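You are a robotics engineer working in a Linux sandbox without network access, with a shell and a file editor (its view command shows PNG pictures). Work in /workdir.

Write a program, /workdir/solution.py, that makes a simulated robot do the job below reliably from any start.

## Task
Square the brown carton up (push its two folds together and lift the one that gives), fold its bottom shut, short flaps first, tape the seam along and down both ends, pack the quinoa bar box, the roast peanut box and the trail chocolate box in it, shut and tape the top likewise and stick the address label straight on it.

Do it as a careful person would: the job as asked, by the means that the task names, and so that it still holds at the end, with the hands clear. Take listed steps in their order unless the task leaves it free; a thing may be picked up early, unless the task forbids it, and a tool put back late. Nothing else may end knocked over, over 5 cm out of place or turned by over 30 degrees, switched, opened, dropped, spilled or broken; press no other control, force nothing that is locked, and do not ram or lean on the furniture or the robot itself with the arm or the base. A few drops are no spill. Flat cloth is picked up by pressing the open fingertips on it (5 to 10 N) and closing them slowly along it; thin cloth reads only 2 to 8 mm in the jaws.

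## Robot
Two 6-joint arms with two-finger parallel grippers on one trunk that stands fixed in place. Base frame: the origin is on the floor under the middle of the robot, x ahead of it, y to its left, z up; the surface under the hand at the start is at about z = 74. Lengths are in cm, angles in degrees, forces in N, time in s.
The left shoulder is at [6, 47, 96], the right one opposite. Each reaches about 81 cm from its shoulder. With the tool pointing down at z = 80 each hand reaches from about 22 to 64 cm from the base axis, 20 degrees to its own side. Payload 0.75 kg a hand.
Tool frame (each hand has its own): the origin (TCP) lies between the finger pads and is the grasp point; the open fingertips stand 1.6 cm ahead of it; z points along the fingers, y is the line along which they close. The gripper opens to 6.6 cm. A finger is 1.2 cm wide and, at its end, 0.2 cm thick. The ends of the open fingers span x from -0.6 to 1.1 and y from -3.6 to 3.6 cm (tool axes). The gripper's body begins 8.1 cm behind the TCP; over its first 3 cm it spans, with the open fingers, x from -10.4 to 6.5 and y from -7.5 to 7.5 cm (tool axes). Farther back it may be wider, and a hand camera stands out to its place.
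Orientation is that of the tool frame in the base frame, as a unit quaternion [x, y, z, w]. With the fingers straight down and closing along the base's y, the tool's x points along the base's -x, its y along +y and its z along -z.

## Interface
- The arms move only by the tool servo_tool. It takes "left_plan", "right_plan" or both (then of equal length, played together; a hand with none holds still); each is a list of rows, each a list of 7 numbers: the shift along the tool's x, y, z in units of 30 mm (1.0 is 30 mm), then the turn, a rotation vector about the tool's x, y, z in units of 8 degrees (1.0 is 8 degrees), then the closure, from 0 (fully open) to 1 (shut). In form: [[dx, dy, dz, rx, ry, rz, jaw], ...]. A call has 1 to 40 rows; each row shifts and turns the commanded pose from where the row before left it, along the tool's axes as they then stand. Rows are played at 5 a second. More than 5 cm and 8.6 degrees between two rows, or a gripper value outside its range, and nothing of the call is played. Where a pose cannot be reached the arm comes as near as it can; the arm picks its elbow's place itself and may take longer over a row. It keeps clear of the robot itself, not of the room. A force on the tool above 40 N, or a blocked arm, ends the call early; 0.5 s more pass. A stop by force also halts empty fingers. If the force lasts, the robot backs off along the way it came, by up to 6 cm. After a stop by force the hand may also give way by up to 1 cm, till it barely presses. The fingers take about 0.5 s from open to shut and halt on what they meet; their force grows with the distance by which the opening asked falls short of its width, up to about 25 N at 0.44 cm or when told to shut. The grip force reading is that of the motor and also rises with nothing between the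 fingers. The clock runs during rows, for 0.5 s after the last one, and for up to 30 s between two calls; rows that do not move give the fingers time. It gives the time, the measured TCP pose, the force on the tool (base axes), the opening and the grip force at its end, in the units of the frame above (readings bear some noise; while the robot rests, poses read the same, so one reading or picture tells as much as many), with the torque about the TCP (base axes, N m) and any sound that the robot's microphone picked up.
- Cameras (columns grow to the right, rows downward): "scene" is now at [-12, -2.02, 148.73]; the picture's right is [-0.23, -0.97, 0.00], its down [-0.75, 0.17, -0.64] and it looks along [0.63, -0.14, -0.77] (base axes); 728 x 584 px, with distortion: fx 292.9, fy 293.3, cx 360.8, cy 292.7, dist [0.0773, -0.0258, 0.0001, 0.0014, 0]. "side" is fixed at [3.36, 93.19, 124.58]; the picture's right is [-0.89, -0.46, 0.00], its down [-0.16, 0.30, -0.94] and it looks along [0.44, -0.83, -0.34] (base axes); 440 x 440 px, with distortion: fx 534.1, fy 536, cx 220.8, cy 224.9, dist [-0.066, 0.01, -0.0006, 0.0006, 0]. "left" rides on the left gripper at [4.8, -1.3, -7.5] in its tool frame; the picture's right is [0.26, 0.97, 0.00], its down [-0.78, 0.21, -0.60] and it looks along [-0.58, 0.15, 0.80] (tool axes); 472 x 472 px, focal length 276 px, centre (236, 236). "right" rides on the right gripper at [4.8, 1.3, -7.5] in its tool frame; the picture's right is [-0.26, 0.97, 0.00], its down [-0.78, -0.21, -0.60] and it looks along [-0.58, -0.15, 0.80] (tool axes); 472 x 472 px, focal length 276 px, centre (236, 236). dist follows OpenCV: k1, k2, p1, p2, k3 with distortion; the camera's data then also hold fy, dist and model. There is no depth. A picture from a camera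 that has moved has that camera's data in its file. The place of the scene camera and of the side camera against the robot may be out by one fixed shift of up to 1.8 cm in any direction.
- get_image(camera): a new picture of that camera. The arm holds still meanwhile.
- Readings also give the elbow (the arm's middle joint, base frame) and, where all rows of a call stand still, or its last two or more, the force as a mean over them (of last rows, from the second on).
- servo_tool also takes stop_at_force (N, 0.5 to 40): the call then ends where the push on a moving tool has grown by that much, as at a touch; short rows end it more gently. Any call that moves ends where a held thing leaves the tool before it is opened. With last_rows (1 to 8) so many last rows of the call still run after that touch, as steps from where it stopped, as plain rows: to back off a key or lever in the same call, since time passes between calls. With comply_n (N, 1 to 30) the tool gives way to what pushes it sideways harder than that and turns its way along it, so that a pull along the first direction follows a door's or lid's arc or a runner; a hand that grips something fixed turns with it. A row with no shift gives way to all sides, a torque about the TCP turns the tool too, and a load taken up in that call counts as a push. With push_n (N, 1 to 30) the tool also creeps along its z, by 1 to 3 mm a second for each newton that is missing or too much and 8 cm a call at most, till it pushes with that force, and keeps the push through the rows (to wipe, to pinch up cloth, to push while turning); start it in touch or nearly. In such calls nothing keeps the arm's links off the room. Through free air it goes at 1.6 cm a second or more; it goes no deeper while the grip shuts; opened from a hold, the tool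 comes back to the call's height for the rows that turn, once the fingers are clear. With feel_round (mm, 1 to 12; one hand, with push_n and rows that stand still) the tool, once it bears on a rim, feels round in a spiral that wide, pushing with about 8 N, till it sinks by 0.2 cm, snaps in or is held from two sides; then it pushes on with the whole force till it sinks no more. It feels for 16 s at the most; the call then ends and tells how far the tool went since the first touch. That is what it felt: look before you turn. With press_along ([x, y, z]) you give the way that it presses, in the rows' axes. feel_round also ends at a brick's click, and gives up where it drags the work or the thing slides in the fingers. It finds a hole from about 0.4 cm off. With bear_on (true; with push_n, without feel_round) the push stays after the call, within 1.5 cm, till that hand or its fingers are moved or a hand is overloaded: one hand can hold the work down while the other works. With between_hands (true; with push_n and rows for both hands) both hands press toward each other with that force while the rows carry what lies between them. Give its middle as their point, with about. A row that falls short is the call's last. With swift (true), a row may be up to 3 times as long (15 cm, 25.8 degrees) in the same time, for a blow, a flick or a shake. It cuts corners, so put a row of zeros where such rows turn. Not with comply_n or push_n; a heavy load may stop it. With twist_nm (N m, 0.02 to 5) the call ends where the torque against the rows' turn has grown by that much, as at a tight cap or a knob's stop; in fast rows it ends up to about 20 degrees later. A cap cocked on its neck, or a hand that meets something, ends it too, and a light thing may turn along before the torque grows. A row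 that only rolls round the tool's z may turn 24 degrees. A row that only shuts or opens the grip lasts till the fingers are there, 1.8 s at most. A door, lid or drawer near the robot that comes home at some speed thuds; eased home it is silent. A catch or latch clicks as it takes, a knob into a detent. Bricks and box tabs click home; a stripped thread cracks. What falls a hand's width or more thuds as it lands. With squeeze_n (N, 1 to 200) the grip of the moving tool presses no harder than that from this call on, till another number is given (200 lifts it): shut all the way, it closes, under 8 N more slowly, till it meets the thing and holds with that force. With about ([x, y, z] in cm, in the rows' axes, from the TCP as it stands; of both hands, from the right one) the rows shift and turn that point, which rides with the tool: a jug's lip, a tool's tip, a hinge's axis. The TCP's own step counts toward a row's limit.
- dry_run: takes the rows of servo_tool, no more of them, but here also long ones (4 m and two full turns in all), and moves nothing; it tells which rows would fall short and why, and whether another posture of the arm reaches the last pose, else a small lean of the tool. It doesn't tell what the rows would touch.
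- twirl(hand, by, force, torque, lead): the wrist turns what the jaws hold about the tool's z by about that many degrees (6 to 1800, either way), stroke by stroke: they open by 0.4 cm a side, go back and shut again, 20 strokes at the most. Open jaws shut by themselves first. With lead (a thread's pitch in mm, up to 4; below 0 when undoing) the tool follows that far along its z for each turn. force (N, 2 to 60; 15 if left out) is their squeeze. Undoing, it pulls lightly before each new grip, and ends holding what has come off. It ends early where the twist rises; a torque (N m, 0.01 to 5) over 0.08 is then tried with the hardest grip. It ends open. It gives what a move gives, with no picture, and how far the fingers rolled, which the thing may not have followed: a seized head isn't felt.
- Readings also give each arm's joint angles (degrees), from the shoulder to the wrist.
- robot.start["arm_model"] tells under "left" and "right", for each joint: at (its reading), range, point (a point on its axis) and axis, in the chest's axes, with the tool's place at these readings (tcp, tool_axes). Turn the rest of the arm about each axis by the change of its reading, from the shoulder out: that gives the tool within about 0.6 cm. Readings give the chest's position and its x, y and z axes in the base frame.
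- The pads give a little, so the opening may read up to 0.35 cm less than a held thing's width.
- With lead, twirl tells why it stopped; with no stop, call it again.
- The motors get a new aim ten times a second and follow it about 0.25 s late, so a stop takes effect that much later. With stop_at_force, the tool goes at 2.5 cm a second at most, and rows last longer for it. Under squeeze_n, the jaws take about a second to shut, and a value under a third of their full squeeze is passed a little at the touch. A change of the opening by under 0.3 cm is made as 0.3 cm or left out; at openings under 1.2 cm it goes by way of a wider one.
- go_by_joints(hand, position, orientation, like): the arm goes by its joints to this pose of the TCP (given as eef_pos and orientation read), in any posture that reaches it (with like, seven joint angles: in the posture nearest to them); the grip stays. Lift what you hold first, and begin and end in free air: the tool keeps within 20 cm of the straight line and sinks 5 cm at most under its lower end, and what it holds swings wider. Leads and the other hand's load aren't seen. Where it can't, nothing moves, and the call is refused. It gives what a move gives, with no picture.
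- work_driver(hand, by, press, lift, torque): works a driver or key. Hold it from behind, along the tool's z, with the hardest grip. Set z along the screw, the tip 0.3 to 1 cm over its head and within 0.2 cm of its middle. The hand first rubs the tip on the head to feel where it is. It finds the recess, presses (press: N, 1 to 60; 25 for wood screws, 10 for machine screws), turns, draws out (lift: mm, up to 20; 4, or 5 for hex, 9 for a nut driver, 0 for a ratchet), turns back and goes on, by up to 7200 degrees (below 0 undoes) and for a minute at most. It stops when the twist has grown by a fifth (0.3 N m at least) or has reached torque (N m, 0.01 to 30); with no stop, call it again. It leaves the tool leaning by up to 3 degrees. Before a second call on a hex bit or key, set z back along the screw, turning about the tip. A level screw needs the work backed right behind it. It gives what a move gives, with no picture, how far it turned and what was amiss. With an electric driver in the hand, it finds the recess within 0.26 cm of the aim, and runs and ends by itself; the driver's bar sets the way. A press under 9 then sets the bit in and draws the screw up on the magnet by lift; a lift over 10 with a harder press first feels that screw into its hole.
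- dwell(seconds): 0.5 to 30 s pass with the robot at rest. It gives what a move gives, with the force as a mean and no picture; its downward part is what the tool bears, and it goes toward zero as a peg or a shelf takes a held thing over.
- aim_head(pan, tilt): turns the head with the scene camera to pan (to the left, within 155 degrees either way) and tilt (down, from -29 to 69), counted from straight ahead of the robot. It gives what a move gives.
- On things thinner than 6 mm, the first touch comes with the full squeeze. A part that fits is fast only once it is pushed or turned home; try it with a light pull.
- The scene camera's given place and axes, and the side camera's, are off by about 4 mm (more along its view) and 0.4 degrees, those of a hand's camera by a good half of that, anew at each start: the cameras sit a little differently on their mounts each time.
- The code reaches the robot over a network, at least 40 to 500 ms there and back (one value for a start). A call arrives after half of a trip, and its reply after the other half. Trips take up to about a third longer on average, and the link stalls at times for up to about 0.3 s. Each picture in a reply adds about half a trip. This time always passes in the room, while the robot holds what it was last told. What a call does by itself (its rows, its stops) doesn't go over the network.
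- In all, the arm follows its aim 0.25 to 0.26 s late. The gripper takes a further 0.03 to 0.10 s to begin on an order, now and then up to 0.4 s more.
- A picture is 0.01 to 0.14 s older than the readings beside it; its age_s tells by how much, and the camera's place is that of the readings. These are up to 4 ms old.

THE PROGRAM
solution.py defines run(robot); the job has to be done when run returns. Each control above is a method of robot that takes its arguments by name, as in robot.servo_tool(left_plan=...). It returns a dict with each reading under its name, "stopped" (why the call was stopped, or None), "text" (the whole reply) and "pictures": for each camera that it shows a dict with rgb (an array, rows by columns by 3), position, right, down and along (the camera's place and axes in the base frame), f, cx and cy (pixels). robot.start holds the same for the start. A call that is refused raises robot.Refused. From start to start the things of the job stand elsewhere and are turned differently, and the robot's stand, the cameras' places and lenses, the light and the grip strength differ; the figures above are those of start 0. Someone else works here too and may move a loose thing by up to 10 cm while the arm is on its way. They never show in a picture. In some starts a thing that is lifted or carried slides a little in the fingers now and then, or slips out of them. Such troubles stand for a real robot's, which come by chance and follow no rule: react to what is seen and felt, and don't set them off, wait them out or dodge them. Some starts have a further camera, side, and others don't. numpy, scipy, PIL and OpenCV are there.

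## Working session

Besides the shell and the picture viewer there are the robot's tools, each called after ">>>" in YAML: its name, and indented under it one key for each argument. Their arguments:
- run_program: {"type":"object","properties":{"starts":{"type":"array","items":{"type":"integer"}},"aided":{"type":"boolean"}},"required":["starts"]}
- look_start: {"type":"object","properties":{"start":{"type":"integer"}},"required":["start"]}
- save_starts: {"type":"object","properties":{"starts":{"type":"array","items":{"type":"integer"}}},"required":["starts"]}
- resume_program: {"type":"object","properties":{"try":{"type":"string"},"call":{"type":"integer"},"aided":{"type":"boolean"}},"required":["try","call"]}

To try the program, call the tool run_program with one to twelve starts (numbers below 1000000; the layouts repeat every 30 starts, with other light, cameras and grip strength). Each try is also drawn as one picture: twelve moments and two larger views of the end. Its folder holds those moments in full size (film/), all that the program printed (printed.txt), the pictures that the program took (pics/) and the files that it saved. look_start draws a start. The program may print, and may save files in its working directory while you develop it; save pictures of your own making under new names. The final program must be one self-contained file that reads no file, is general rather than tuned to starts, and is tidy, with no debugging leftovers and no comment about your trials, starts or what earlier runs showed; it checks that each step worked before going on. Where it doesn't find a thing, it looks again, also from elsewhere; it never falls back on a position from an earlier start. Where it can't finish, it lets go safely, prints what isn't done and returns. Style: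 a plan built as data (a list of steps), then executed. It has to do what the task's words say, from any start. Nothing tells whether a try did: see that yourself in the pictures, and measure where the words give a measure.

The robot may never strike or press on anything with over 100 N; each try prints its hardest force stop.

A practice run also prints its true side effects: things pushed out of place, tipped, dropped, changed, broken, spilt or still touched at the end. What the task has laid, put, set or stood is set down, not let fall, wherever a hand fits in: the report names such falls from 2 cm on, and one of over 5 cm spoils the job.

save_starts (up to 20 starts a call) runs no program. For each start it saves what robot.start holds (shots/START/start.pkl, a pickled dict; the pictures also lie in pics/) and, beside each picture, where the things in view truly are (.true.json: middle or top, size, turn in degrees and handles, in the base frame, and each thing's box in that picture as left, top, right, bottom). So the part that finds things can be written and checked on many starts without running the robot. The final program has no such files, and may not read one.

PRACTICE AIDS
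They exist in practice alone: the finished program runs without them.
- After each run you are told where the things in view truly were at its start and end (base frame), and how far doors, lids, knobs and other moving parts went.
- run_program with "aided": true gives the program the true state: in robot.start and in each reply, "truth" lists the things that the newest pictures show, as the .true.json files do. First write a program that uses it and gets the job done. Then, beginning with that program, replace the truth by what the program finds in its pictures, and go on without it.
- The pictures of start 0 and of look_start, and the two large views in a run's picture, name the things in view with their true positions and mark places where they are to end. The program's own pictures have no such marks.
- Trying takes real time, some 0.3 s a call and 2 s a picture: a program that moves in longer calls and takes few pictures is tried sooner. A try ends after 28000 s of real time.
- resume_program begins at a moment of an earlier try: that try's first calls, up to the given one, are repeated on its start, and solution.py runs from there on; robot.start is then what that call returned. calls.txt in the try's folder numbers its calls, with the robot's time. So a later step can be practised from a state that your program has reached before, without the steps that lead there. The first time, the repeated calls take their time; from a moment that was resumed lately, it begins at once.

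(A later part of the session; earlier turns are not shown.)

```bash
cd /workdir && cat src/80_plan.py src/35_room.py src/37_poses.py
```

```text
# ---------------------------------------------------------------- the plan

def plan():
    """The steps: what each achieves, and its actions.  An action checks its result, and a step that fails is begun again."""
    quinoa, peanut, chocolate = "quinoa bar box", "roast peanut box", "trail chocolate box"
    turn_for_tape = [(Job.swing, "taping", 136)]
    taping = [(Job.swing, "taping", 136, 3.5), (Job.tape,), (Job.check_tape,)]
    return [
        ("line up the cameras with the arms", [(Job.calibrate,)]),
        ("find the things", [(Job.take_stock,)]),
        *[(f"move the {name} out of the way", [(Job.set_aside, name, place)]) for place, name in enumerate((peanut, quinoa, chocolate))],
        ("square the carton up", [(Job.draw_flat,), (Job.open_flat,), (Job.square_up,)]),
        ("stand it bottom up", [(Job.stand_up,)]),
        ("fold the bottom's short flaps", [(Job.swing, "standing", 90), (Job.fold_short,)]),
        ("turn it for taping the bottom", turn_for_tape),
        ("fold the bottom's long flaps", [(Job.fold_long,)]),
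        ("tape the bottom", taping),
        ("turn the carton over", [(Job.turn_over,)]),
        ("spread the top flaps", [(Job.bend, (0, -18, -10), (0, -72, -41))]),
        *[(f"pack the {name}", [(Job.pack, name, along, floor)])
          for name, along, floor in ((quinoa, 2.75, 0.7), (peanut, -2.85, 0.7), (chocolate, 0, 4.5))],
        ("raise the top flaps", [(Job.bend, (-10, -10, -10), (-41, 22, -3))]),
        ("fold the top's short flaps", [(Job.swing, "folding", 93), (Job.fold_short,)]),
        ("turn it for taping the top", turn_for_tape),
        ("fold the top's long flaps", [(Job.fold_long,)]),
        ("tape the top", taping),
        ("stick the address label on", [(Job.stick_label,)]),
    ]


def carry_out(job, actions):
    """Try a step up to four times; gives None once it has worked, else the last trouble."""
    troubles, last = (Trouble, job.robot.Refused), None
    for job.attempt in range(4):
        try:
            for action, *arguments in actions:
                action(job, *arguments)
            return None
        except troubles as trouble:
            last = trouble
        for _ in range(3):
            with suppress(*troubles):
                job.retreat()
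                break
    return last


def run(robot):
    job, steps = Job(robot), plan()
    for number, (_, actions) in enumerate(steps):
        trouble = carry_out(job, actions)
        if trouble is not None:
            print(f"Stopped because {trouble}.  Not done: {'; '.join(what for what, _ in steps[number:])}.")
            return
    print("The carton is packed, taped and labelled.")

# ---------------------------------------------------------------- things and clearance

SQUARE = np.array([[-1, -1], [1, -1], [1, 1], [-1, 1]])


class Block(namedtuple("Block", "middle yaw size")):
    """An upright cuboid."""

    @property
    def axes(self):
        return turn(Z, self.yaw)

    def corners(self):
        signs = np.array([[x, y, z] for z in (-1, 1) for x, y in SQUARE])
        return self.middle + signs * self.size / 2 @ self.axes.T

    def panels(self):
        return self.corners()[[[4, 5, 6, 7], [0, 1, 5, 4], [1, 2, 6, 5], [2, 3, 7, 6], [3, 0, 4, 7]], :]

    def distance(self, points):
        out = abs((points - self.middle) @ self.axes) - self.size / 2
        return np.linalg.norm(out.clip(0), axis=-1) + out.max(-1).clip(None, 0)


TABLETOP = Block(vec(60, 0, TABLE - 5), 0, vec(200, 300, 10))
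TRUNK = Block(vec(8.3, 0, 78.5), 0, vec(20, 120, 10))


def hand_points(pose):
    """Points on the skin of a hand: fingers, rail, both cameras and the wrist."""
    points = [(0.2 + x * (0.6 + 0.2 * d), y * (pose.gap / 2 + 0.3 + 0.2 * d), TIP - d)
              for d in np.arange(0, 9.8, 0.8) for x in (-1, 0, 1) for y in (-1, 1)]
    for xs, ys, zs in (((-2, 2), np.linspace(-7.5, 7.5, 9), (-8.1, -11.1)), ((3.5, 6.5), (-3, 0, 3), (-7.2, -10)),
                       ((-6.5, -8.5, -10.4), (-2.2, 0, 2.2), (-8.1, -13)), ((-3, 3), (-3, 3), (-14, -17, -20, -23))):
        points += [(x, y, z) for x in xs for y in ys for z in zs]
    return pose.p + np.array(points) @ pose.axes.T


def clearance(poses, blocks):
    points = np.vstack([hand_points(pose) for pose in poses])
    return min(block.distance(points).min() for block in blocks)


def reach(side, poses):
    return min(margin(side, *pose[:2]) for pose in poses)


def shifted(pose, by, gap=None):
    return Pose(pose.p + by, pose.axes, pose.gap if gap is None else gap)


def backed(pose, by, gap=None):
    return shifted(pose, -by * pose.axes[:, 2], gap)


def disc(centre, radius):
    return np.array([centre + radius * heading(angle) for angle in range(0, 360, 15)])


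RED, GREEN, BLUE = (358, 17, 0.22), (105, 42, 0.15), (218, 22, 0.35)
BOXES = {"roast peanut box": (vec(7.5, 5.2, 4.0), RED), "quinoa bar box": (vec(9.0, 4.8, 3.8), GREEN),
         "trail chocolate box": (vec(10.0, 4.5, 3.0), BLUE)}
LABEL, FEEDER = vec(11.4, 7.6, 0), vec(11.8, 12, 7.5)

# The tape gun in its own axes: from the handle toward the roller, across, and along the roller.
GUN, GUN_GRIP, ROLLER, ROLLER_RADIUS = vec(30.7, 12.5, 5.8), vec(-4.3, -1.8, -1), vec(14.15, -5.05, 0), 1.2
HANDLE = Block(vec(-8.9, -1.75, 0), 0, vec(12.9, 2.2, 3)).corners()
HUB = disc(vec(3.45, 0.87, 2.5), 3.6)
ROLL = np.r_[disc(vec(3.45, 0.87, 2.4), 5.5), disc(vec(3.45, 0.87, -2.4), 5.5)]
BAND = np.array([(u, v, w) for u, v in ((10.3, -0.6), (13.2, -6), (14.2, -6.3), (15.3, -5.3)) for w in (-2.4, 2.4)])


def feeder_of(label):
    return Block(label.middle + label.axes @ vec(2.8, 0, -FEEDER[2] / 2), label.yaw, FEEDER)


LONG, WIDE, DEEP, FLAP, CARD = 22.0, 15.0, 10.0, 7.5, 0.35


class Carton(namedtuple("Carton", "middle axes wall flaps", defaults=(90, np.zeros(8)))):
    """The carton: its axes run along the seam, across the seam and toward the bottom.

    wall is the angle between its walls, 90 when square.  flaps are the angles by which the flaps are folded in:
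    two long and two short ones at the bottom, then the same at the top.
    """

    @property
    def lying(self):
        return abs(self.axes[2, 1]) > 0.7

    @property
    def upper(self):
        """Which of the flaps are uppermost."""
        return np.repeat([self.axes[2, 2] > 0.7, self.axes[2, 2] < -0.7], 4)

    @property
    def seam(self):
        """The middle of the upper rim and the direction of the seam."""
        return self.middle + Z * DEEP / 2, wrap(yaw_of(self.axes[:, 0]) - 130, 180) + 130

    def block(self):
        yaw = yaw_of(self.axes[:, int(abs(self.axes[2, 0]) > 0.7)])
        corners = self.panels().reshape(-1, 3) @ turn(Z, yaw)
        return Block(turn(Z, yaw) @ (corners.min(0) + corners.max(0)) / 2, yaw, np.ptp(corners, axis=0))

    def holds(self, pose):
        return Pose(self.middle + self.axes @ pose.p, self.axes @ pose.axes, pose.gap, self.axes @ pose.push)

    def panels(self):
        """The corners of the outer faces of its walls and flaps."""
        long, short = X * LONG / 2, heading(self.wall) * WIDE / 2
        halves, middles = np.array([long, -long, short, -short] * 2), np.array([-short, short, long, -long] * 2)
        out, up = unit(np.cross(halves, Z)), np.repeat([Z, -Z], 4, 0)
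        angles = np.reshape(self.flaps, (8, 1))
        along, normals = up * cos(angles) - out * sin(angles), out * cos(angles) + up * sin(angles)
        centres = np.r_[middles[:4] + out[:4] * CARD, middles + up * DEEP / 2 + along * FLAP / 2 + normals * CARD]
        spans = np.stack([np.r_[halves[:4] + 0.2 * unit(halves[:4]), halves - 0.1 * unit(halves)],
                          np.r_[up[:4] * DEEP / 2, along * FLAP / 2]], 1)
        return self.middle + (centres[:, None] + SQUARE @ spans) @ self.axes.T

    def resting(self, place, lift=0.0):
        """The carton moved onto the table at a place."""
        lowest = self._replace(middle=np.zeros(3)).panels()[..., 2].min()
        return self._replace(middle=at_height(place, TABLE + lift - lowest))

    def way_to(self, place, axes):
        """Stations from here to another place and turn, clear of the table."""
        spin = turn_of(axes @ self.axes.T)
        way = [self._replace(axes=turn(spin, t) @ self.axes).resting(self.middle + (place - self.middle) * t, 1.5)
               for t in np.linspace(0, 1, 9)]
        return [self, *way, way[-1].resting(place)]


# ---------------------------------------------------------------- hand poses on the upright carton

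def flap_press(side, rim, yaw, short, astride=False):
    """How a hand folds the flap on its side: gives its pose as a function of the flap's angle.

    Astride, the upper fingertip folds, and the lower one ends on the wall, where it can brace the carton.
    """
    out = heading(yaw if short else yaw - 90) * (1 if side == "left" else -1)
    half, moment, levers = (LONG / 2, 22, [6, 4.2, 3.6]) if short else (WIDE / 2, 30, [6, 4.6, 4.6])
    pitches = [15, 32, 45, 68] if short else [22, 53, 51, 51] if astride else [22, 31, 38, 38]

    def press(skew, flip, angle, share=1.0, off=0.0, radius=None, brace=0.0):
        up, normal = Z * cos(angle) - out * sin(angle), out * cos(angle) + Z * sin(angle)
        pitch, lever = np.interp(angle, [0, 50, 90, 145], pitches), np.interp(angle, [30, 100, 135], levers)
        axes, lower = frame(heading(yaw_of(-out) + skew, pitch), x=-Z), heading(yaw_of(-out), pitch + 90)
        if astride:
            axes = turn(lower, -skew) @ frame(heading(yaw_of(-out), pitch), y=flip * lower)
        tip = rim + out * half + up * (radius or lever) + normal * (CARD + off + 0.6 * abs(axes[:, 0] @ normal))
        push = (normal + Z * (0 if radius else 0.3 * max(cos(angle), 0))) * share * moment / lever + out * brace * moment / levers[0]
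        return tip_pose(tip + astride * lower * OPEN / 2, axes, OPEN if short or astride else 0.0, -push)

    def room(style):
        stages = [(0, 0, 3), (0, 0, 0, 3), (25,), (50, 0, 2.5), (50,), (90,)] + [(145,)] * short
        return min(reach(side, [press(*style, *stage) for stage in stages]), 7) - abs(style[0]) / 15

    return partial(press, *max(product((0,) if short else range(0, 50, 5), (1, -1)), key=room))


def flap_pinch(side, rim, yaw, angle, flip, along=0.0, skew=0.0):
    """A hand pinching the edge of the long flap on one side."""
    out = heading(yaw - 90 if side == "left" else yaw + 90)
    up = Z * cos(angle) - out * sin(angle)
    return Pose(rim + out * (WIDE + CARD) / 2 + heading(yaw) * along + up * (FLAP - 2.2),
                frame(-up, x=flip * heading(yaw)) @ turn(Y, skew), 0.0)


def straddle(rim, yaw, up=0.0, force=0.0):
    """The left hand with a fingertip on each long flap."""
    return tip_pose(rim + heading(yaw) * 4 + Z * (0.75 + up), frame(heading(yaw + 180, 55), x=-Z), OPEN, -Z * force)


def steady(rim, yaw, up=0.0, force=0.0):
    """The left hand on the left flap, out of the tape gun's way."""
    poses = [tip_pose(rim + heading(yaw - 90) * 5.8 + heading(yaw) + Z * (0.8 + up), frame(heading(yaw + 90 + skew, 45), x=-Z), 0.0, -Z * force)
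             for skew in (45, 35, 25, 15, 0)]
    return poses[max([0] + [k for k, pose in enumerate(poses) if reach("left", [shifted(pose, Z * (4 - up))]) > 6])]


def label_grip(label, skew, up=0.0, gap=0.0):
    """The left hand pinching a label's near edge, lifted along the arc of peeling."""
    tip = label.middle + label.axes @ vec(1.2 - LABEL[0] / 2 + min(up, 6.5) ** 2 / 21, 1.5 * sin(skew), 0.3 + up)
    return tip_pose(tip, label.axes @ turn(Y, 17 + min(up, 4) * 2.5) @ frame(heading(-skew), y=-Z), gap)
```

```bash
cd /workdir && sed -n 296,486p src/50_job.py
```

```text
    def draw_flat(self):
        """Slide the flat carton to where both hands reach its folds."""
        body, goal = self.body, self.flat_spot()

        def press(arm, fold, yaw, up=0.0, push=np.zeros(3)):
            axes, gap = (frame(heading(-82, 45), x=-Z), 0.0) if arm is self.left else (frame(-Z, y=-heading(yaw)), OPEN)
            return tip_pose(fold + heading(yaw) * spots[arm] + Z * (1.2 + up), axes, gap, push)

        for _ in range(5):
            fold, yaw, angle = self.find_flat()
            if angle > AJAR or np.linalg.norm(fold - goal) < 2.5 and abs(yaw + 90) < 6:
                return
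            spots = {self.left: 2, self.right: 29}
            if reach("left", [press(self.left, fold, yaw, up) for up in (0, 5)]) < 2 or clearance([press(self.left, fold, yaw)], self.others("carton")) < 1:
                spots = {self.right: 19}
            body.move({arm: self.route(arm, press(arm, fold, yaw, 2)) for arm in spots})
            body.move({arm: [press(arm, fold, yaw), press(arm, fold, yaw, 0, -6 * Z)] for arm in spots}, step=0.6)
            body.insist({arm: [press(arm, fold + (goal - fold) * t, yaw - (yaw + 90) * t, 0, -6 * Z) for t in (0.3, 0.7, 1, 1)] for arm in spots},
                        normal=Z, step=1.5, swing=3)
            body.relax()
            body.move({arm: [press(arm, goal, -90), press(arm, goal, -90, 5)] for arm in spots}, step=1.5, free=False)
            self.withdraw()
        raise Trouble("the flat carton could not be moved into place")

    def meet_folds(self, stop, lift, along):
        """Bring the hands down beside the two folds and move them in."""
        beside = {self.left: shifted(stop, -2.2 * along), self.right: shifted(lift, 2.2 * along)}
        self.body.move({arm: self.route(arm, shifted(pose, 2 * Z)) for arm, pose in beside.items()})
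        self.body.move({arm: [beside[arm], beside[arm]._replace(push=pose.push * Z), pose._replace(push=pose.push * Z), pose]
                        for arm, pose in zip(beside, (stop, lift))}, step=0.55)

    def open_flat(self):
        """Push the folds together and lift the right one.  Sliding on the table sets each fingertip's edge on its crease."""
        body, left, right = self.body, self.left, self.right
        fold, yaw, angle = self.find_flat()
        along = heading(yaw)
        if angle > AJAR:
            return

        def stop(force):
            return tip_pose(fold - 0.1 * along + 0.2 * Z, frame(heading(yaw, 45), y=-Z), 0.0, force * along - 4 * Z)

        def lift(angle, force, down=0.0):
            return tip_pose(fold + along * (LONG + 0.3 + WIDE * cos(angle)) + Z * WIDE * sin(angle),
                            frame(heading(yaw + 180, 45), x=-Z), OPEN, -along * force - Z * down)

        def play(*stages):
            body.move({left: [stop(force) for _, force in stages], right: [lift(*stage) for stage in stages]}, step=0.7, free=False)

        self.meet_folds(stop(8), lift(max(angle, 2), 9, 3), along)
        play((10, 9), (16, 16), (24, 20))
        play((32, 12), (40, 8), (58, 6))
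        body.wait(6)
        play((45, 4), (30, 0))
        body.move({left: [shifted(stop(0), Z - 3 * along)], right: [shifted(lift(25, 0), 3 * along)]}, step=1.0, free=False)
        self.withdraw()

    def square_up(self):
        """Raise the right fold well past square and hold it there, so that the tube stays square."""
        body, left, right = self.body, self.left, self.right
        fold, yaw, start = self.find_flat()
        along = heading(yaw)
        if start < AJAR:
            raise Trouble("the carton has not opened")

        def stop(force):
            return tip_pose(fold - 0.3 * along + 0.55 * Z, frame(heading(yaw, 45), x=-Z), OPEN, force * (along - 0.6 * Z))

        def lift(angle, force=0.0, down=0.0):
            """One finger's pad bears on the fold and the other fingertip on the upper wall."""
            axes, slope = frame(heading(yaw + 180, 74), y=-along), max(angle, 74)
            corner = fold + along * (LONG + CARD * sin(angle) + WIDE * cos(angle)) + Z * (2 * CARD + WIDE * sin(angle))
            pad = corner - OPEN * cos(74) * (Z + along * cos(slope) / sin(slope))
            return tip_pose(pad + axes[:, 1] * OPEN / 2, axes, OPEN, -along * force - Z * down)

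        self.meet_folds(stop(4), shifted(lift(start), 0.3 * Z), along)
        rise = [(angle, 5, max(angle - 55, 0) / 4) for angle in range(int(start) + 8, 81, 8)] + [(86, 3, 16)]
        body.move({left: [stop(4)], right: [lift(*stage) for stage in rise]}, step=1.0, free=False)
        body.wait(4)
        body.go(left, shifted(stop(0), Z - 5 * along), shifted(stop(0), 12 * Z - 16 * along), free=False)
        body.go(right, *[lift(*stage) for stage in ((95, 3, 16), (105, 2, 12), (115, 1, 9), (125, 0, 7), (135, 0, 6))], step=1.0, free=False)
        body.wait(10)
        body.go(right, *[lift(angle, 0, max(angle - 100, 0) / 6) for angle in range(125, 84, -10)], backed(lift(85), 4), step=1.0, free=False)
        self.things["carton"] = Block(fold + along * 11 + Z * 7.7, yaw, vec(22.7, 25, 15.4))
        self.withdraw()
        if self.find_carton().wall < 72:
            raise Trouble("the carton does not stay square")

    # ------------------------------------------------------------ carrying the carton

    def bearing(self, arm, stations, face, spot):
        """The best way for a hand to bear on a wall at every station, as a pose in the carton's axes."""
        blocks, options = self.others("carton") + [TABLETOP, TRUNK], []
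        half = abs(face) @ vec(LONG, WIDE, DEEP) / 2 + CARD
        for phase in range(0, 360, 30):
            across = turn(face, phase) @ Z
            for tilt in (12, 24, 36):
                for flip in (1, -1):
                    axes = frame(across * sin(tilt) - face * cos(tilt), x=flip * across)
                    grip = tip_pose(spot + face * (half + 0.6 * sin(tilt)), axes, 0.0)
                    poses = [place.holds(backed(grip, 3)) for place in (stations[0], stations[-1])]
                    poses[1:1] = [place.holds(grip) for place in stations]
                    joints = np.array([inverse(arm.side, *pose[:2]) for pose in poses])
                    room = min((joints - LOWEST).min(), (HIGHEST - joints).min(), 12)
                    if room > 0 and abs(np.diff(joints, axis=0)).max() < 45:
                        travel = abs(np.diff(joints, axis=0)).max()
                        options.append((room + 6 * min(clearance(poses, blocks), 2.5) - travel / 4 - tilt / 6, grip))
        if not options:
            raise Trouble(f"the {arm.side} hand cannot follow the carton")
        return max(options, key=lambda option: option[0])[1]

    def carry(self, stations, axis, spot, squeeze=6):
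        """Hold the carton between the hands by two opposite walls and take it through stations."""
        side = axis * np.sign(stations[0].axes[1] @ axis)
        faces = {self.left: side, self.right: -side}
        grips = {arm: self.bearing(arm, stations, face, spot) for arm, face in faces.items()}

        def at(place, force=0.0, off=0.0):
            return {arm: place.holds(shifted(grip, faces[arm] * off)._replace(push=-faces[arm] * force))
                    for arm, grip in grips.items()}

        def play(*stages, **options):
            self.body.move({arm: [stage[arm] for stage in stages] for arm in grips}, **options)

        self.hoped = stations[-1:]
        self.body.move({arm: self.route(arm, pose) for arm, pose in at(stations[0], off=3).items()})
        play(at(stations[0]), at(stations[0], squeeze), step=0.7)
        play(*[at(place, squeeze) for place in stations[1:len(stations) // 2]], step=1.2, swing=4, free=False)
        play(*[at(place, squeeze) for place in stations[len(stations) // 2:]], step=1.2, swing=4, free=False)
        play(at(stations[-1]), at(stations[-1], off=3), step=0.8, free=False)
        self.withdraw()
        if self.find_carton().axes[2] @ stations[-1].axes[2] < 0.7:
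            raise Trouble("the carton has not turned")

    def stand_up(self):
        """Turn the lying tube so that its bottom is up."""
        if self.find_carton().lying:
            self.carry(self.carton.way_to(self.spot("standing"), turn(Z, -90)), X, 3.3 * Z)

    def turn_over(self):
        """Roll the carton onto an end wall and from there onto its taped bottom."""
        carton = self.find_carton()
        near = -np.sign(carton.axes[1, 1])
        upright = turn(Z, -8) @ np.diag([-near, -near, 1.0])
        if carton.axes[2, 2] > 0.7:
            self.carry(carton.way_to(self.spot("rolling"), turn(heading(82), 90) @ upright), Y, near * 6 * X - 1.5 * Z)
        if self.carton.axes[2, 2] > -0.7:
            self.carry(self.carton.way_to(self.spot("packing"), turn(heading(82), 180) @ upright), Y, -3.8 * Z)

    def spot(self, work):
        """Where the carton stands for a kind of work, by the table's front edge."""
        ahead, (near, far) = SPOTS[work]
        return vec(self.corner[0] + ahead, np.interp(self.corner[0], [27, 32.5], [near, far]), 0)

    # ------------------------------------------------------------ flaps

    def flap_of(self, arm, short):
        """The number of the upper flap on a hand's side."""
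        carton = self.carton
        out = heading(carton.seam[1] - (0 if short else 90)) * (1 if arm is self.left else -1)
        return int(carton.upper.argmax() + (np.array([-Y, Y, X, -X]) @ carton.axes.T @ out).argmax())

    def check_flaps(self, short, angles, slack):
        """See that the flaps on the left and on the right rest near given angles."""
        numbers, before = [self.flap_of(arm, short) for arm in self.body.arms], self.flaps.copy()
        self.flaps[numbers] = angles
        if abs(self.find_carton().flaps[numbers] - angles).max() > slack and self.attempt < 2:
            self.flaps = before
            raise Trouble("a flap has sprung back")

    def swing(self, spot, seam, slack=2.0):
        """Take the carton by a long flap and set it on a spot with its seam in a given direction."""
        body, arm, (rim, yaw) = self.body, self.right, self.find_seam()
        spot, angles = at_height(self.spot(spot), rim[2]), {hand.side: self.carton.flaps[self.flap_of(hand, False)] for hand in body.arms}
        side, gap = ("right", OPEN) if angles["right"] < 25 else ("left", 3.0)

        def arrived(rim, yaw):
            return np.linalg.norm(rim - spot) < slack and abs(yaw - seam) < 3.5 * slack

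        def way(flip, skew):
            return [flap_pinch(side, rim + (spot - rim) * t, yaw + (seam - yaw) * t, angles[side], flip, 0, skew) for t in np.linspace(0, 1, 7)]

        def room(style):
            return min(reach("right", [backed(pose, back) for pose in way(*style) for back in (0, 5)]), 6) - abs(style[1]) / 10

        if arrived(rim, yaw) or angles[side] > 70:
            return
        poses = way(*max(product((1, -1), range(-30, 31, 10)), key=room))
        body.go(arm, *self.route(arm, backed(poses[0], 5, gap)))
        body.go(arm, poses[0]._replace(gap=gap), step=1.2)
        body.go(arm, Pose(gap=0.0), squeeze_n=14)
```

```bash
cd /workdir && cat src/10_geo.py src/20_arm.py src/60_tape.py
```

```text
"""Make up, pack, tape and label a carton with two arms.

Lengths are in cm and angles in degrees, in the base frame.  The job is the list of steps in plan().
"""
from collections import namedtuple
from contextlib import suppress
from functools import partial
from itertools import product

import cv2
import numpy as np
from scipy.optimize import least_squares, minimize
from scipy.spatial.transform import Rotation

X, Y, Z = np.eye(3)
TABLE = 74.0


class Trouble(Exception):
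    """A step did not work."""


# ---------------------------------------------------------------- geometry

def vec(*values):
    return np.array(values, float)


def unit(v):
    return v / np.linalg.norm(v, axis=-1, keepdims=True)


def sin(angle):
    return np.sin(np.radians(angle))


def cos(angle):
    return np.cos(np.radians(angle))


def wrap(angle, period=360):
    return (angle + period / 2) % period - period / 2


def turn(axis, angle=1.0):
    """Rotation about a unit axis by an angle, or by a rotation vector."""
    return cv2.Rodrigues(np.radians(np.asarray(axis, float) * angle))[0]


def turn_of(matrix):
    return np.degrees(Rotation.from_matrix(matrix).as_rotvec())


def heading(yaw, down=0.0):
    return vec(cos(yaw) * cos(down), sin(yaw) * cos(down), -sin(down))


def yaw_of(v):
    return float(np.degrees(np.arctan2(v[1], v[0])))


def frame(z, x=None, y=None):
    """Tool axes from the direction of the fingers and a hint for one other axis."""
    z = unit(z)
    y = unit(np.cross(z, x) if y is None else y - z * (y @ z))
    return np.column_stack([np.cross(y, z), y, z])


def at_height(p, z):
    return vec(p[0], p[1], z)


# ---------------------------------------------------------------- arm model

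SHOULDER = vec(6, -47, 96)
UPPER, UPPER_BEND, FORE, HAND = np.hypot(5.955, 30), np.degrees(np.arctan2(5.955, 30)), 30.0, 19.97
LOWEST, HIGHEST = vec(-170, -100, 24, -165, 8, -168), vec(170, 67, 172, 165, 121, 168)
FLANGE = np.array([[0, 0, 1.0], [0, 1, 0], [-1, 0, 0]])
MIRROR = {"left": np.diag([1.0, -1, 1]), "right": np.eye(3)}
FRICTION = vec(0.09, 0.73, 0.49, 0.22, 0.23, 0.2)      # degrees by which each joint trails its aim
SAG = vec(0, 0.023, 0.0143, 0.059, 0.03, 0)            # degrees per cm of the hand's lever
GIVE = vec(7.2, 2.2, 2.6, 5, 2, 30) / 1000             # degrees per N cm
STRAIN = vec(3, 1.5, 1.5, 0, 0, 0)                     # most degrees of wind-up against a lag
OPEN = 6.6
TIP = 1.6                                              # fingertips ahead of the tool centre


def linkage(q):
    """Tool pose, joint axes and joint places of the right arm."""
    waist = turn(Z, q[0])
    elbow = SHOULDER + waist @ turn(Y, q[1] + UPPER_BEND) @ Z * UPPER
    fore = waist @ turn(Y, q[1] + q[2] - 90)
    wrist = elbow + fore @ X * FORE
    rolled = fore @ turn(X, q[3])
    bent = rolled @ turn(Y, q[4])
    axes = bent @ turn(X, q[5]) @ FLANGE
    return (wrist + axes[:, 2] * HAND, axes, np.array([Z, waist @ Y, waist @ Y, fore @ X, rolled @ Y, bent @ X]),
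            np.array([SHOULDER, SHOULDER, elbow, wrist, wrist, wrist]))


def forward(side, q):
    p, axes = linkage(q)[:2]
    return MIRROR[side] @ p, MIRROR[side] @ axes @ MIRROR[side]


def inverse(side, p, axes):
    """Joint angles for a tool pose, with the elbow up and the wrist bent down."""
    p, axes = MIRROR[side] @ p, MIRROR[side] @ axes @ MIRROR[side]
    wrist = p - axes[:, 2] * HAND - SHOULDER
    span = min(np.linalg.norm(wrist), UPPER + FORE - 1e-6)
    lean = np.arctan2(np.hypot(wrist[0], wrist[1]), wrist[2])
    lean -= np.arccos((UPPER ** 2 + span ** 2 - FORE ** 2) / (2 * UPPER * span))
    bend = np.pi - np.arccos((UPPER ** 2 + FORE ** 2 - span ** 2) / (2 * UPPER * FORE))
    q = vec(yaw_of(wrist), np.degrees(lean) - UPPER_BEND, np.degrees(bend) + UPPER_BEND)
    w = (turn(Z, q[0]) @ turn(Y, q[1] + q[2] - 90)).T @ axes @ FLANGE.T
    return np.r_[q, np.degrees([np.arctan2(w[1, 0], -w[2, 0]), np.arccos(np.clip(w[0, 0], -1, 1)),
                                np.arctan2(w[0, 1], w[0, 2])])]


def margin(side, p, axes):
    """Degrees left to the nearest joint limit; negative where the pose is out of reach."""
    q = inverse(side, p, axes)
    return float(min((q - LOWEST).min(), (HIGHEST - q).min()))


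def sag(q):
    """How far the joints yield to the weight of the hand."""
    p, axes, spindles, places = linkage(q)
    return SAG * (np.cross(p - 12 * axes[:, 2] - places, -Z) * spindles).sum(1)


# A waypoint: tool centre, tool axes, opening (None keeps each as it is) and the force to bear with.
Pose = namedtuple("Pose", "p axes gap push", defaults=(None, None, None, np.zeros(3)))


def tip_pose(tip, axes, gap=None, push=np.zeros(3)):
    return Pose(tip - axes[:, 2] * TIP, axes, gap, push)


class Arm:
    """One arm in true coordinates; zero errors, friction and sag are allowed for in what it is told."""

    def __init__(self, side, reading):
        self.side = side
        self.zero = np.zeros(6)         # true minus read joint angles
        self.mount = np.zeros(6)        # shift and turn of the hand camera on its mount
        self.drift = np.zeros(6)        # direction in which each joint last moved
        self.lever = Z * TIP            # where a push acts, in the tool's axes
        self.read(reading)
        self.gap = OPEN if self.opening > OPEN - 0.4 else 0.0
        self.settle()

    def read(self, reading):
        self.q = np.delete(reading[self.side + "_joint angles"], 2)
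        self.opening = reading[self.side + "_opening"]
        self.force = np.array(reading[self.side + "_force"])

    @property
    def pose(self):
        return Pose(*forward(self.side, self.q + self.zero), self.gap)

    @property
    def tip(self):
        return self.pose.p + self.pose.axes[:, 2] * TIP

    @property
    def lag(self):
        """How far the point where the tool bears is held back from its goal."""
        return self.goal.p - self.pose.p + (self.goal.axes - self.pose.axes) @ self.lever

    def aim_for(self, q):
        return forward(self.side, q + FRICTION * self.drift - sag(q))

    def settle(self):
        """Take the present pose as the goal; true while nothing but a carried load acts on the tool."""
        self.goal, self.aim, self.strain = self.pose, self.aim_for(self.q), np.zeros(6)

    def joints_for(self, pose):
        """Joint angles of a pose, wound up so far that the soft joints bear its push."""
        q = inverse(self.side, pose.p, pose.axes)
        spindles, places = linkage(q)[2:]
        point, push = MIRROR[self.side] @ (pose.p + pose.axes @ self.lever), MIRROR[self.side] @ pose.push
        return q + self.strain + GIVE * (np.cross(point - places, push) * spindles).sum(1)

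    def stiffen(self, normal=None):
        """Wind the joints up by what they lag, against a force that was not foreseen; not along a given normal."""
        q = inverse(self.side, *self.goal[:2])
        if normal is None:
            self.strain = np.clip(self.strain + 0.8 * (q - self.q - self.zero) * (STRAIN > 0), -STRAIN, STRAIN)
        else:
            short = inverse(self.side, self.goal.p + self.lag - normal * (self.lag @ normal), self.goal.axes) - q
            self.strain = np.clip(self.strain + 0.7 * short, -STRAIN[0], STRAIN[0])

    def row(self, pose):
        q = self.joints_for(pose)
        self.drift = np.clip(self.drift + (q - self.joints_for(self.goal)) / 0.15, -1, 1)
        (p0, axes0), (p1, axes1) = self.aim, self.aim_for(q - self.zero)
        self.goal, self.aim, self.gap = pose, (p1, axes1), pose.gap
        return [*map(float, axes0.T @ (p1 - p0) / 3), *map(float, turn_of(axes0.T @ axes1) / 8), 1 - pose.gap / OPEN]

    def through(self, *stops):
        """Waypoints that take the joints evenly from one set of angles to the next."""
        stops = [inverse(self.side, *self.pose[:2]), *stops]
        return [Pose(*forward(self.side, q)) for a, b in zip(stops, stops[1:])
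                for q in np.linspace(a, b, int(abs(b - a).max() / 6) + 2)[1:]]

    def leg(self, start, end):
        """Waypoints between two poses: on a straight line if the joints can follow it, else joint by joint."""
        q0, q1 = inverse(self.side, *start[:2]), inverse(self.side, *end[:2])
        count = int(max(abs(q1 - q0).max() / 12, np.linalg.norm(end.p - start.p) / 6)) + 2
        shares, spin = np.linspace(0, 1, count + 1), turn_of(start.axes.T @ end.axes)
        curved = [Pose(*forward(self.side, q0 + (q1 - q0) * t), end.gap) for t in shares]
        straight = [Pose(start.p + (end.p - start.p) * t, start.axes @ turn(spin, t) if np.linalg.norm(spin) < 20 else pose.axes, end.gap)
                    for t, pose in zip(shares, curved)]
        joints = np.array([inverse(self.side, *pose[:2]) for pose in straight])
        fits = reach(self.side, straight) > min(reach(self.side, [start, end]) - 1, 0) and abs(np.diff(joints, axis=0)).max() < 30
        return (straight if fits else curved)[1:-1] + [end]


class Body:
    """Moves one or both arms through waypoints."""

    def __init__(self, robot):
        self.robot, self.sounds = robot, ""
        self.left, self.right = self.arms = Arm("left", robot.start), Arm("right", robot.start)

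    def move(self, paths, step=3.0, swing=6.0, free=True, **options):
        """Play {arm: waypoints} in step with each other.  Give free=False for a move that begins in contact."""
        for arm in paths:
            if free:
                arm.settle()
        tracks = {arm: [arm.goal] for arm in paths}
        for k in range(max(map(len, paths.values()))):
            legs = {}
            for arm, path in paths.items():
                a, b = tracks[arm][-1], path[min(k, len(path) - 1)]
                b = Pose(*(old if new is None else new for old, new in zip(a, b)))
                legs[arm] = a, b, turn_of(a.axes.T @ b.axes)
            count = int(max(max(np.linalg.norm(b.p - a.p) / step, np.linalg.norm(w) / swing,
                                np.linalg.norm(b.push - a.push) / 3) for a, b, w in legs.values()) + 0.95) or 1
            for arm, (a, b, w) in legs.items():
                tracks[arm] += [Pose(a.p + (b.p - a.p) * t, a.axes @ turn(w, t), b.gap, a.push + (b.push - a.push) * t)
                                for t in np.arange(1, count + 1) / count]
        for arm, track in tracks.items():
            if reach(arm.side, track) < min(reach(arm.side, [arm.pose, arm.goal]) - 1, -2.5):
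                raise Trouble(f"the {arm.side} arm cannot reach that far")
        for k in range(1, len(next(iter(tracks.values()))), 40):
            plans = {arm.side + "_plan": [arm.row(pose) for pose in track[k:k + 40]] for arm, track in tracks.items()}
            reply = self.note(self.robot.servo_tool(**plans, **options))
            if reply["stopped"]:
                for arm in paths:
                    arm.settle()
                raise Trouble("the move was stopped: " + reply["stopped"])

    def insist(self, paths, normal=None, **options):
        """Play waypoints one by one, each time making up for the lag so far."""
        for stage in zip(*paths.values()):
            self.move({arm: [pose] for arm, pose in zip(paths, stage)}, free=False, **options)
            for arm in paths:
                arm.stiffen(normal)

    def relax(self):
        for arm in self.arms:
            arm.strain = np.zeros(6)

    def go(self, arm, *path, **options):
        self.move({arm: path}, **options)

    def fly(self, goals):
        """Take {arm: pose} through free air."""
        self.move({arm: arm.leg(arm.pose, pose) for arm, pose in goals.items()})

    def wait(self, seconds):
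        self.note(self.robot.dwell(seconds=seconds))

    def note(self, reply):
        for arm in self.arms:
            arm.read(reply)
        self.sounds += str(reply.get("heard") or "")
        return reply



class TapeRun:
    """One run of the tape gun: up the far wall, along the seam and down the near wall."""

    def __init__(self, job):
        self.job, self.body, self.arm = job, job.body, job.right
        self.trim = 0.0     # sideways correction that has proved to lay tape

    def roll(self, along, up, lean, facing=0, force=0.0):
        """The hand's pose with the roller on a spot of the seam's line and the gun leaning toward its way."""
        rim, yaw = self.job.carton.seam
        way, side = heading(yaw), heading(yaw + 90)
        normal, ahead = Z * cos(facing) + way * sin(facing), -Z * cos(lean) - way * sin(lean)
        axes = np.column_stack([ahead, np.cross(side, ahead), side]) @ self.job.gun_hold.T
        roller = rim + way * along + side * self.trim + Z * (CARD + up) + normal * ROLLER_RADIUS
        return Pose(roller - axes @ self.arm.lever, axes, 0.0, -normal * force)

    def go(self, *spots, step=0.5):
        self.body.go(self.arm, *[self.roll(*spot) for spot in spots], step=step, swing=4, free=False)

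    def steer(self, *spots):
        self.body.insist({self.arm: [self.roll(*spot) for spot in spots]}, normal=Z, step=0.5, swing=4)

    def gauge(self, least=5.5):
        """See how the gun sits in the hand and where the carton stands; tells whether the gun showed clearly."""
        job, hand, view = self.job, self.arm.pose, self.job.look()
        axes = hand.axes @ job.gun_hold
        middle, axes, clarity = fit_held_gun(view, hand.p + hand.axes @ self.arm.lever - axes @ ROLLER, axes)
        if clarity > least:
            job.gun_hold, self.arm.lever = hand.axes.T @ axes, hand.axes.T @ (middle + axes @ ROLLER - hand.p)
        job.glance(view)
        return clarity > 3

    def tries(self, rips=1):
        """Counts the tries of a stroke, the later ones a little to either side, till the tape has been heard to unroll."""
        trim, self.body.sounds = self.trim, ""
        for again, aside in enumerate((0, 0, -0.9, 0.9)):
            self.trim = trim + aside
            yield again
            if self.body.sounds.count("rip") >= rips:
                return
        self.trim = trim

    def on_wall(self, out, lean, start, stop, least):
        """Roll over an end wall with no more force than it takes, since that force pries the grip open."""
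        def spot(up, force=0.0):
            return END * out, up, lean, 90 * out, force

        self.go(spot(start))
        for force in range(least, 14, 2):
            self.go(spot(start, force))
            if "rip" in self.body.sounds:
                break
        self.go(spot(start, force + 1), spot(stop, force + 1), spot(stop), step=0.3)

    def along_top(self, *stations):
        def spot(along, up=0.0, force=0.0):
            return along, up, np.interp(along, [-10, -3, 4, 9, 11], [0, 8, 20, 36, 42]), 0, force

        for start, stop in zip(stations, stations[1:]):
            for again in self.tries():
                force, back = 14 if again else 12, max(start - 1, -10.2)
                if again:
                    self.go(spot(stop), spot(stop, 0.8))
                if again or start == stop:
                    self.steer(*[spot(back, 0.8)] * 2)
                    self.gauge()
                    self.steer(*[spot(back, 0.8)] * 2)
                    self.go(spot(back), spot(back, 0, force))
                self.steer(spot(stop + 0.5 * (again > 0 and abs(stop) < 9), 0, force))

    def far_half(self):
        lean = next((lean for lean in (-25, -12) if reach("right", [self.roll(-END - 2.5, up, lean, -90) for up in (3, -5)]) > 4), 0)
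        above = (-END - 2.5, 3, lean, -90)
        self.body.go(self.arm, *self.arm.through(inverse("right", *self.roll(*above)[:2])))
        for again in self.tries(2):
            self.go(above, step=1.0)
            if not self.gauge():
                raise Trouble("the tape gun has shifted in the hand")
            self.go(above, (-END - 2, -4.2, lean, -90), step=1.5)
            self.on_wall(-1, lean, -4.2, -0.5, 9 if again else 7)
        self.go((-END - 0.5, 1.8, lean / 2, -90))
        self.along_top(-10.2, -10.2, -7.6, -5.2, -2.8)

    def near_half(self):
        self.gauge()
        self.along_top(-2.8, -0.3, 2.3, 4.9, 7.5, 10.1)
        self.go((END - 0.5, 0, 44, 0, 4), (END + 1.2, 0, 50))
        self.steer(*[(END + 0.8, 0, 56, 90)] * 2)
        for again in self.tries(2):
            self.go((END + 0.5, -1.9, 62, 90))
            self.body.relax()
            if again:
                self.gauge(1.5)
            self.on_wall(1, 62, -1.9, -5.7, 9 if again else 7)
        self.cut()
        self.go((END + 3, -4, 36, 90), (END + 3, 6, 25, 90), (0, 8, 10), step=1.5)

    def cut(self):
        """Tip the gun till its blade meets the wall and the tape is heard to part."""
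        self.body.sounds = ""
        for force in (5, 8, 11):
            self.go((END, -4.4, 50, 90), (END + 0.4, -4, 34, 90, force), (END + 0.4, -4, 36, 90))
            if "snap" in self.body.sounds:
                break
```

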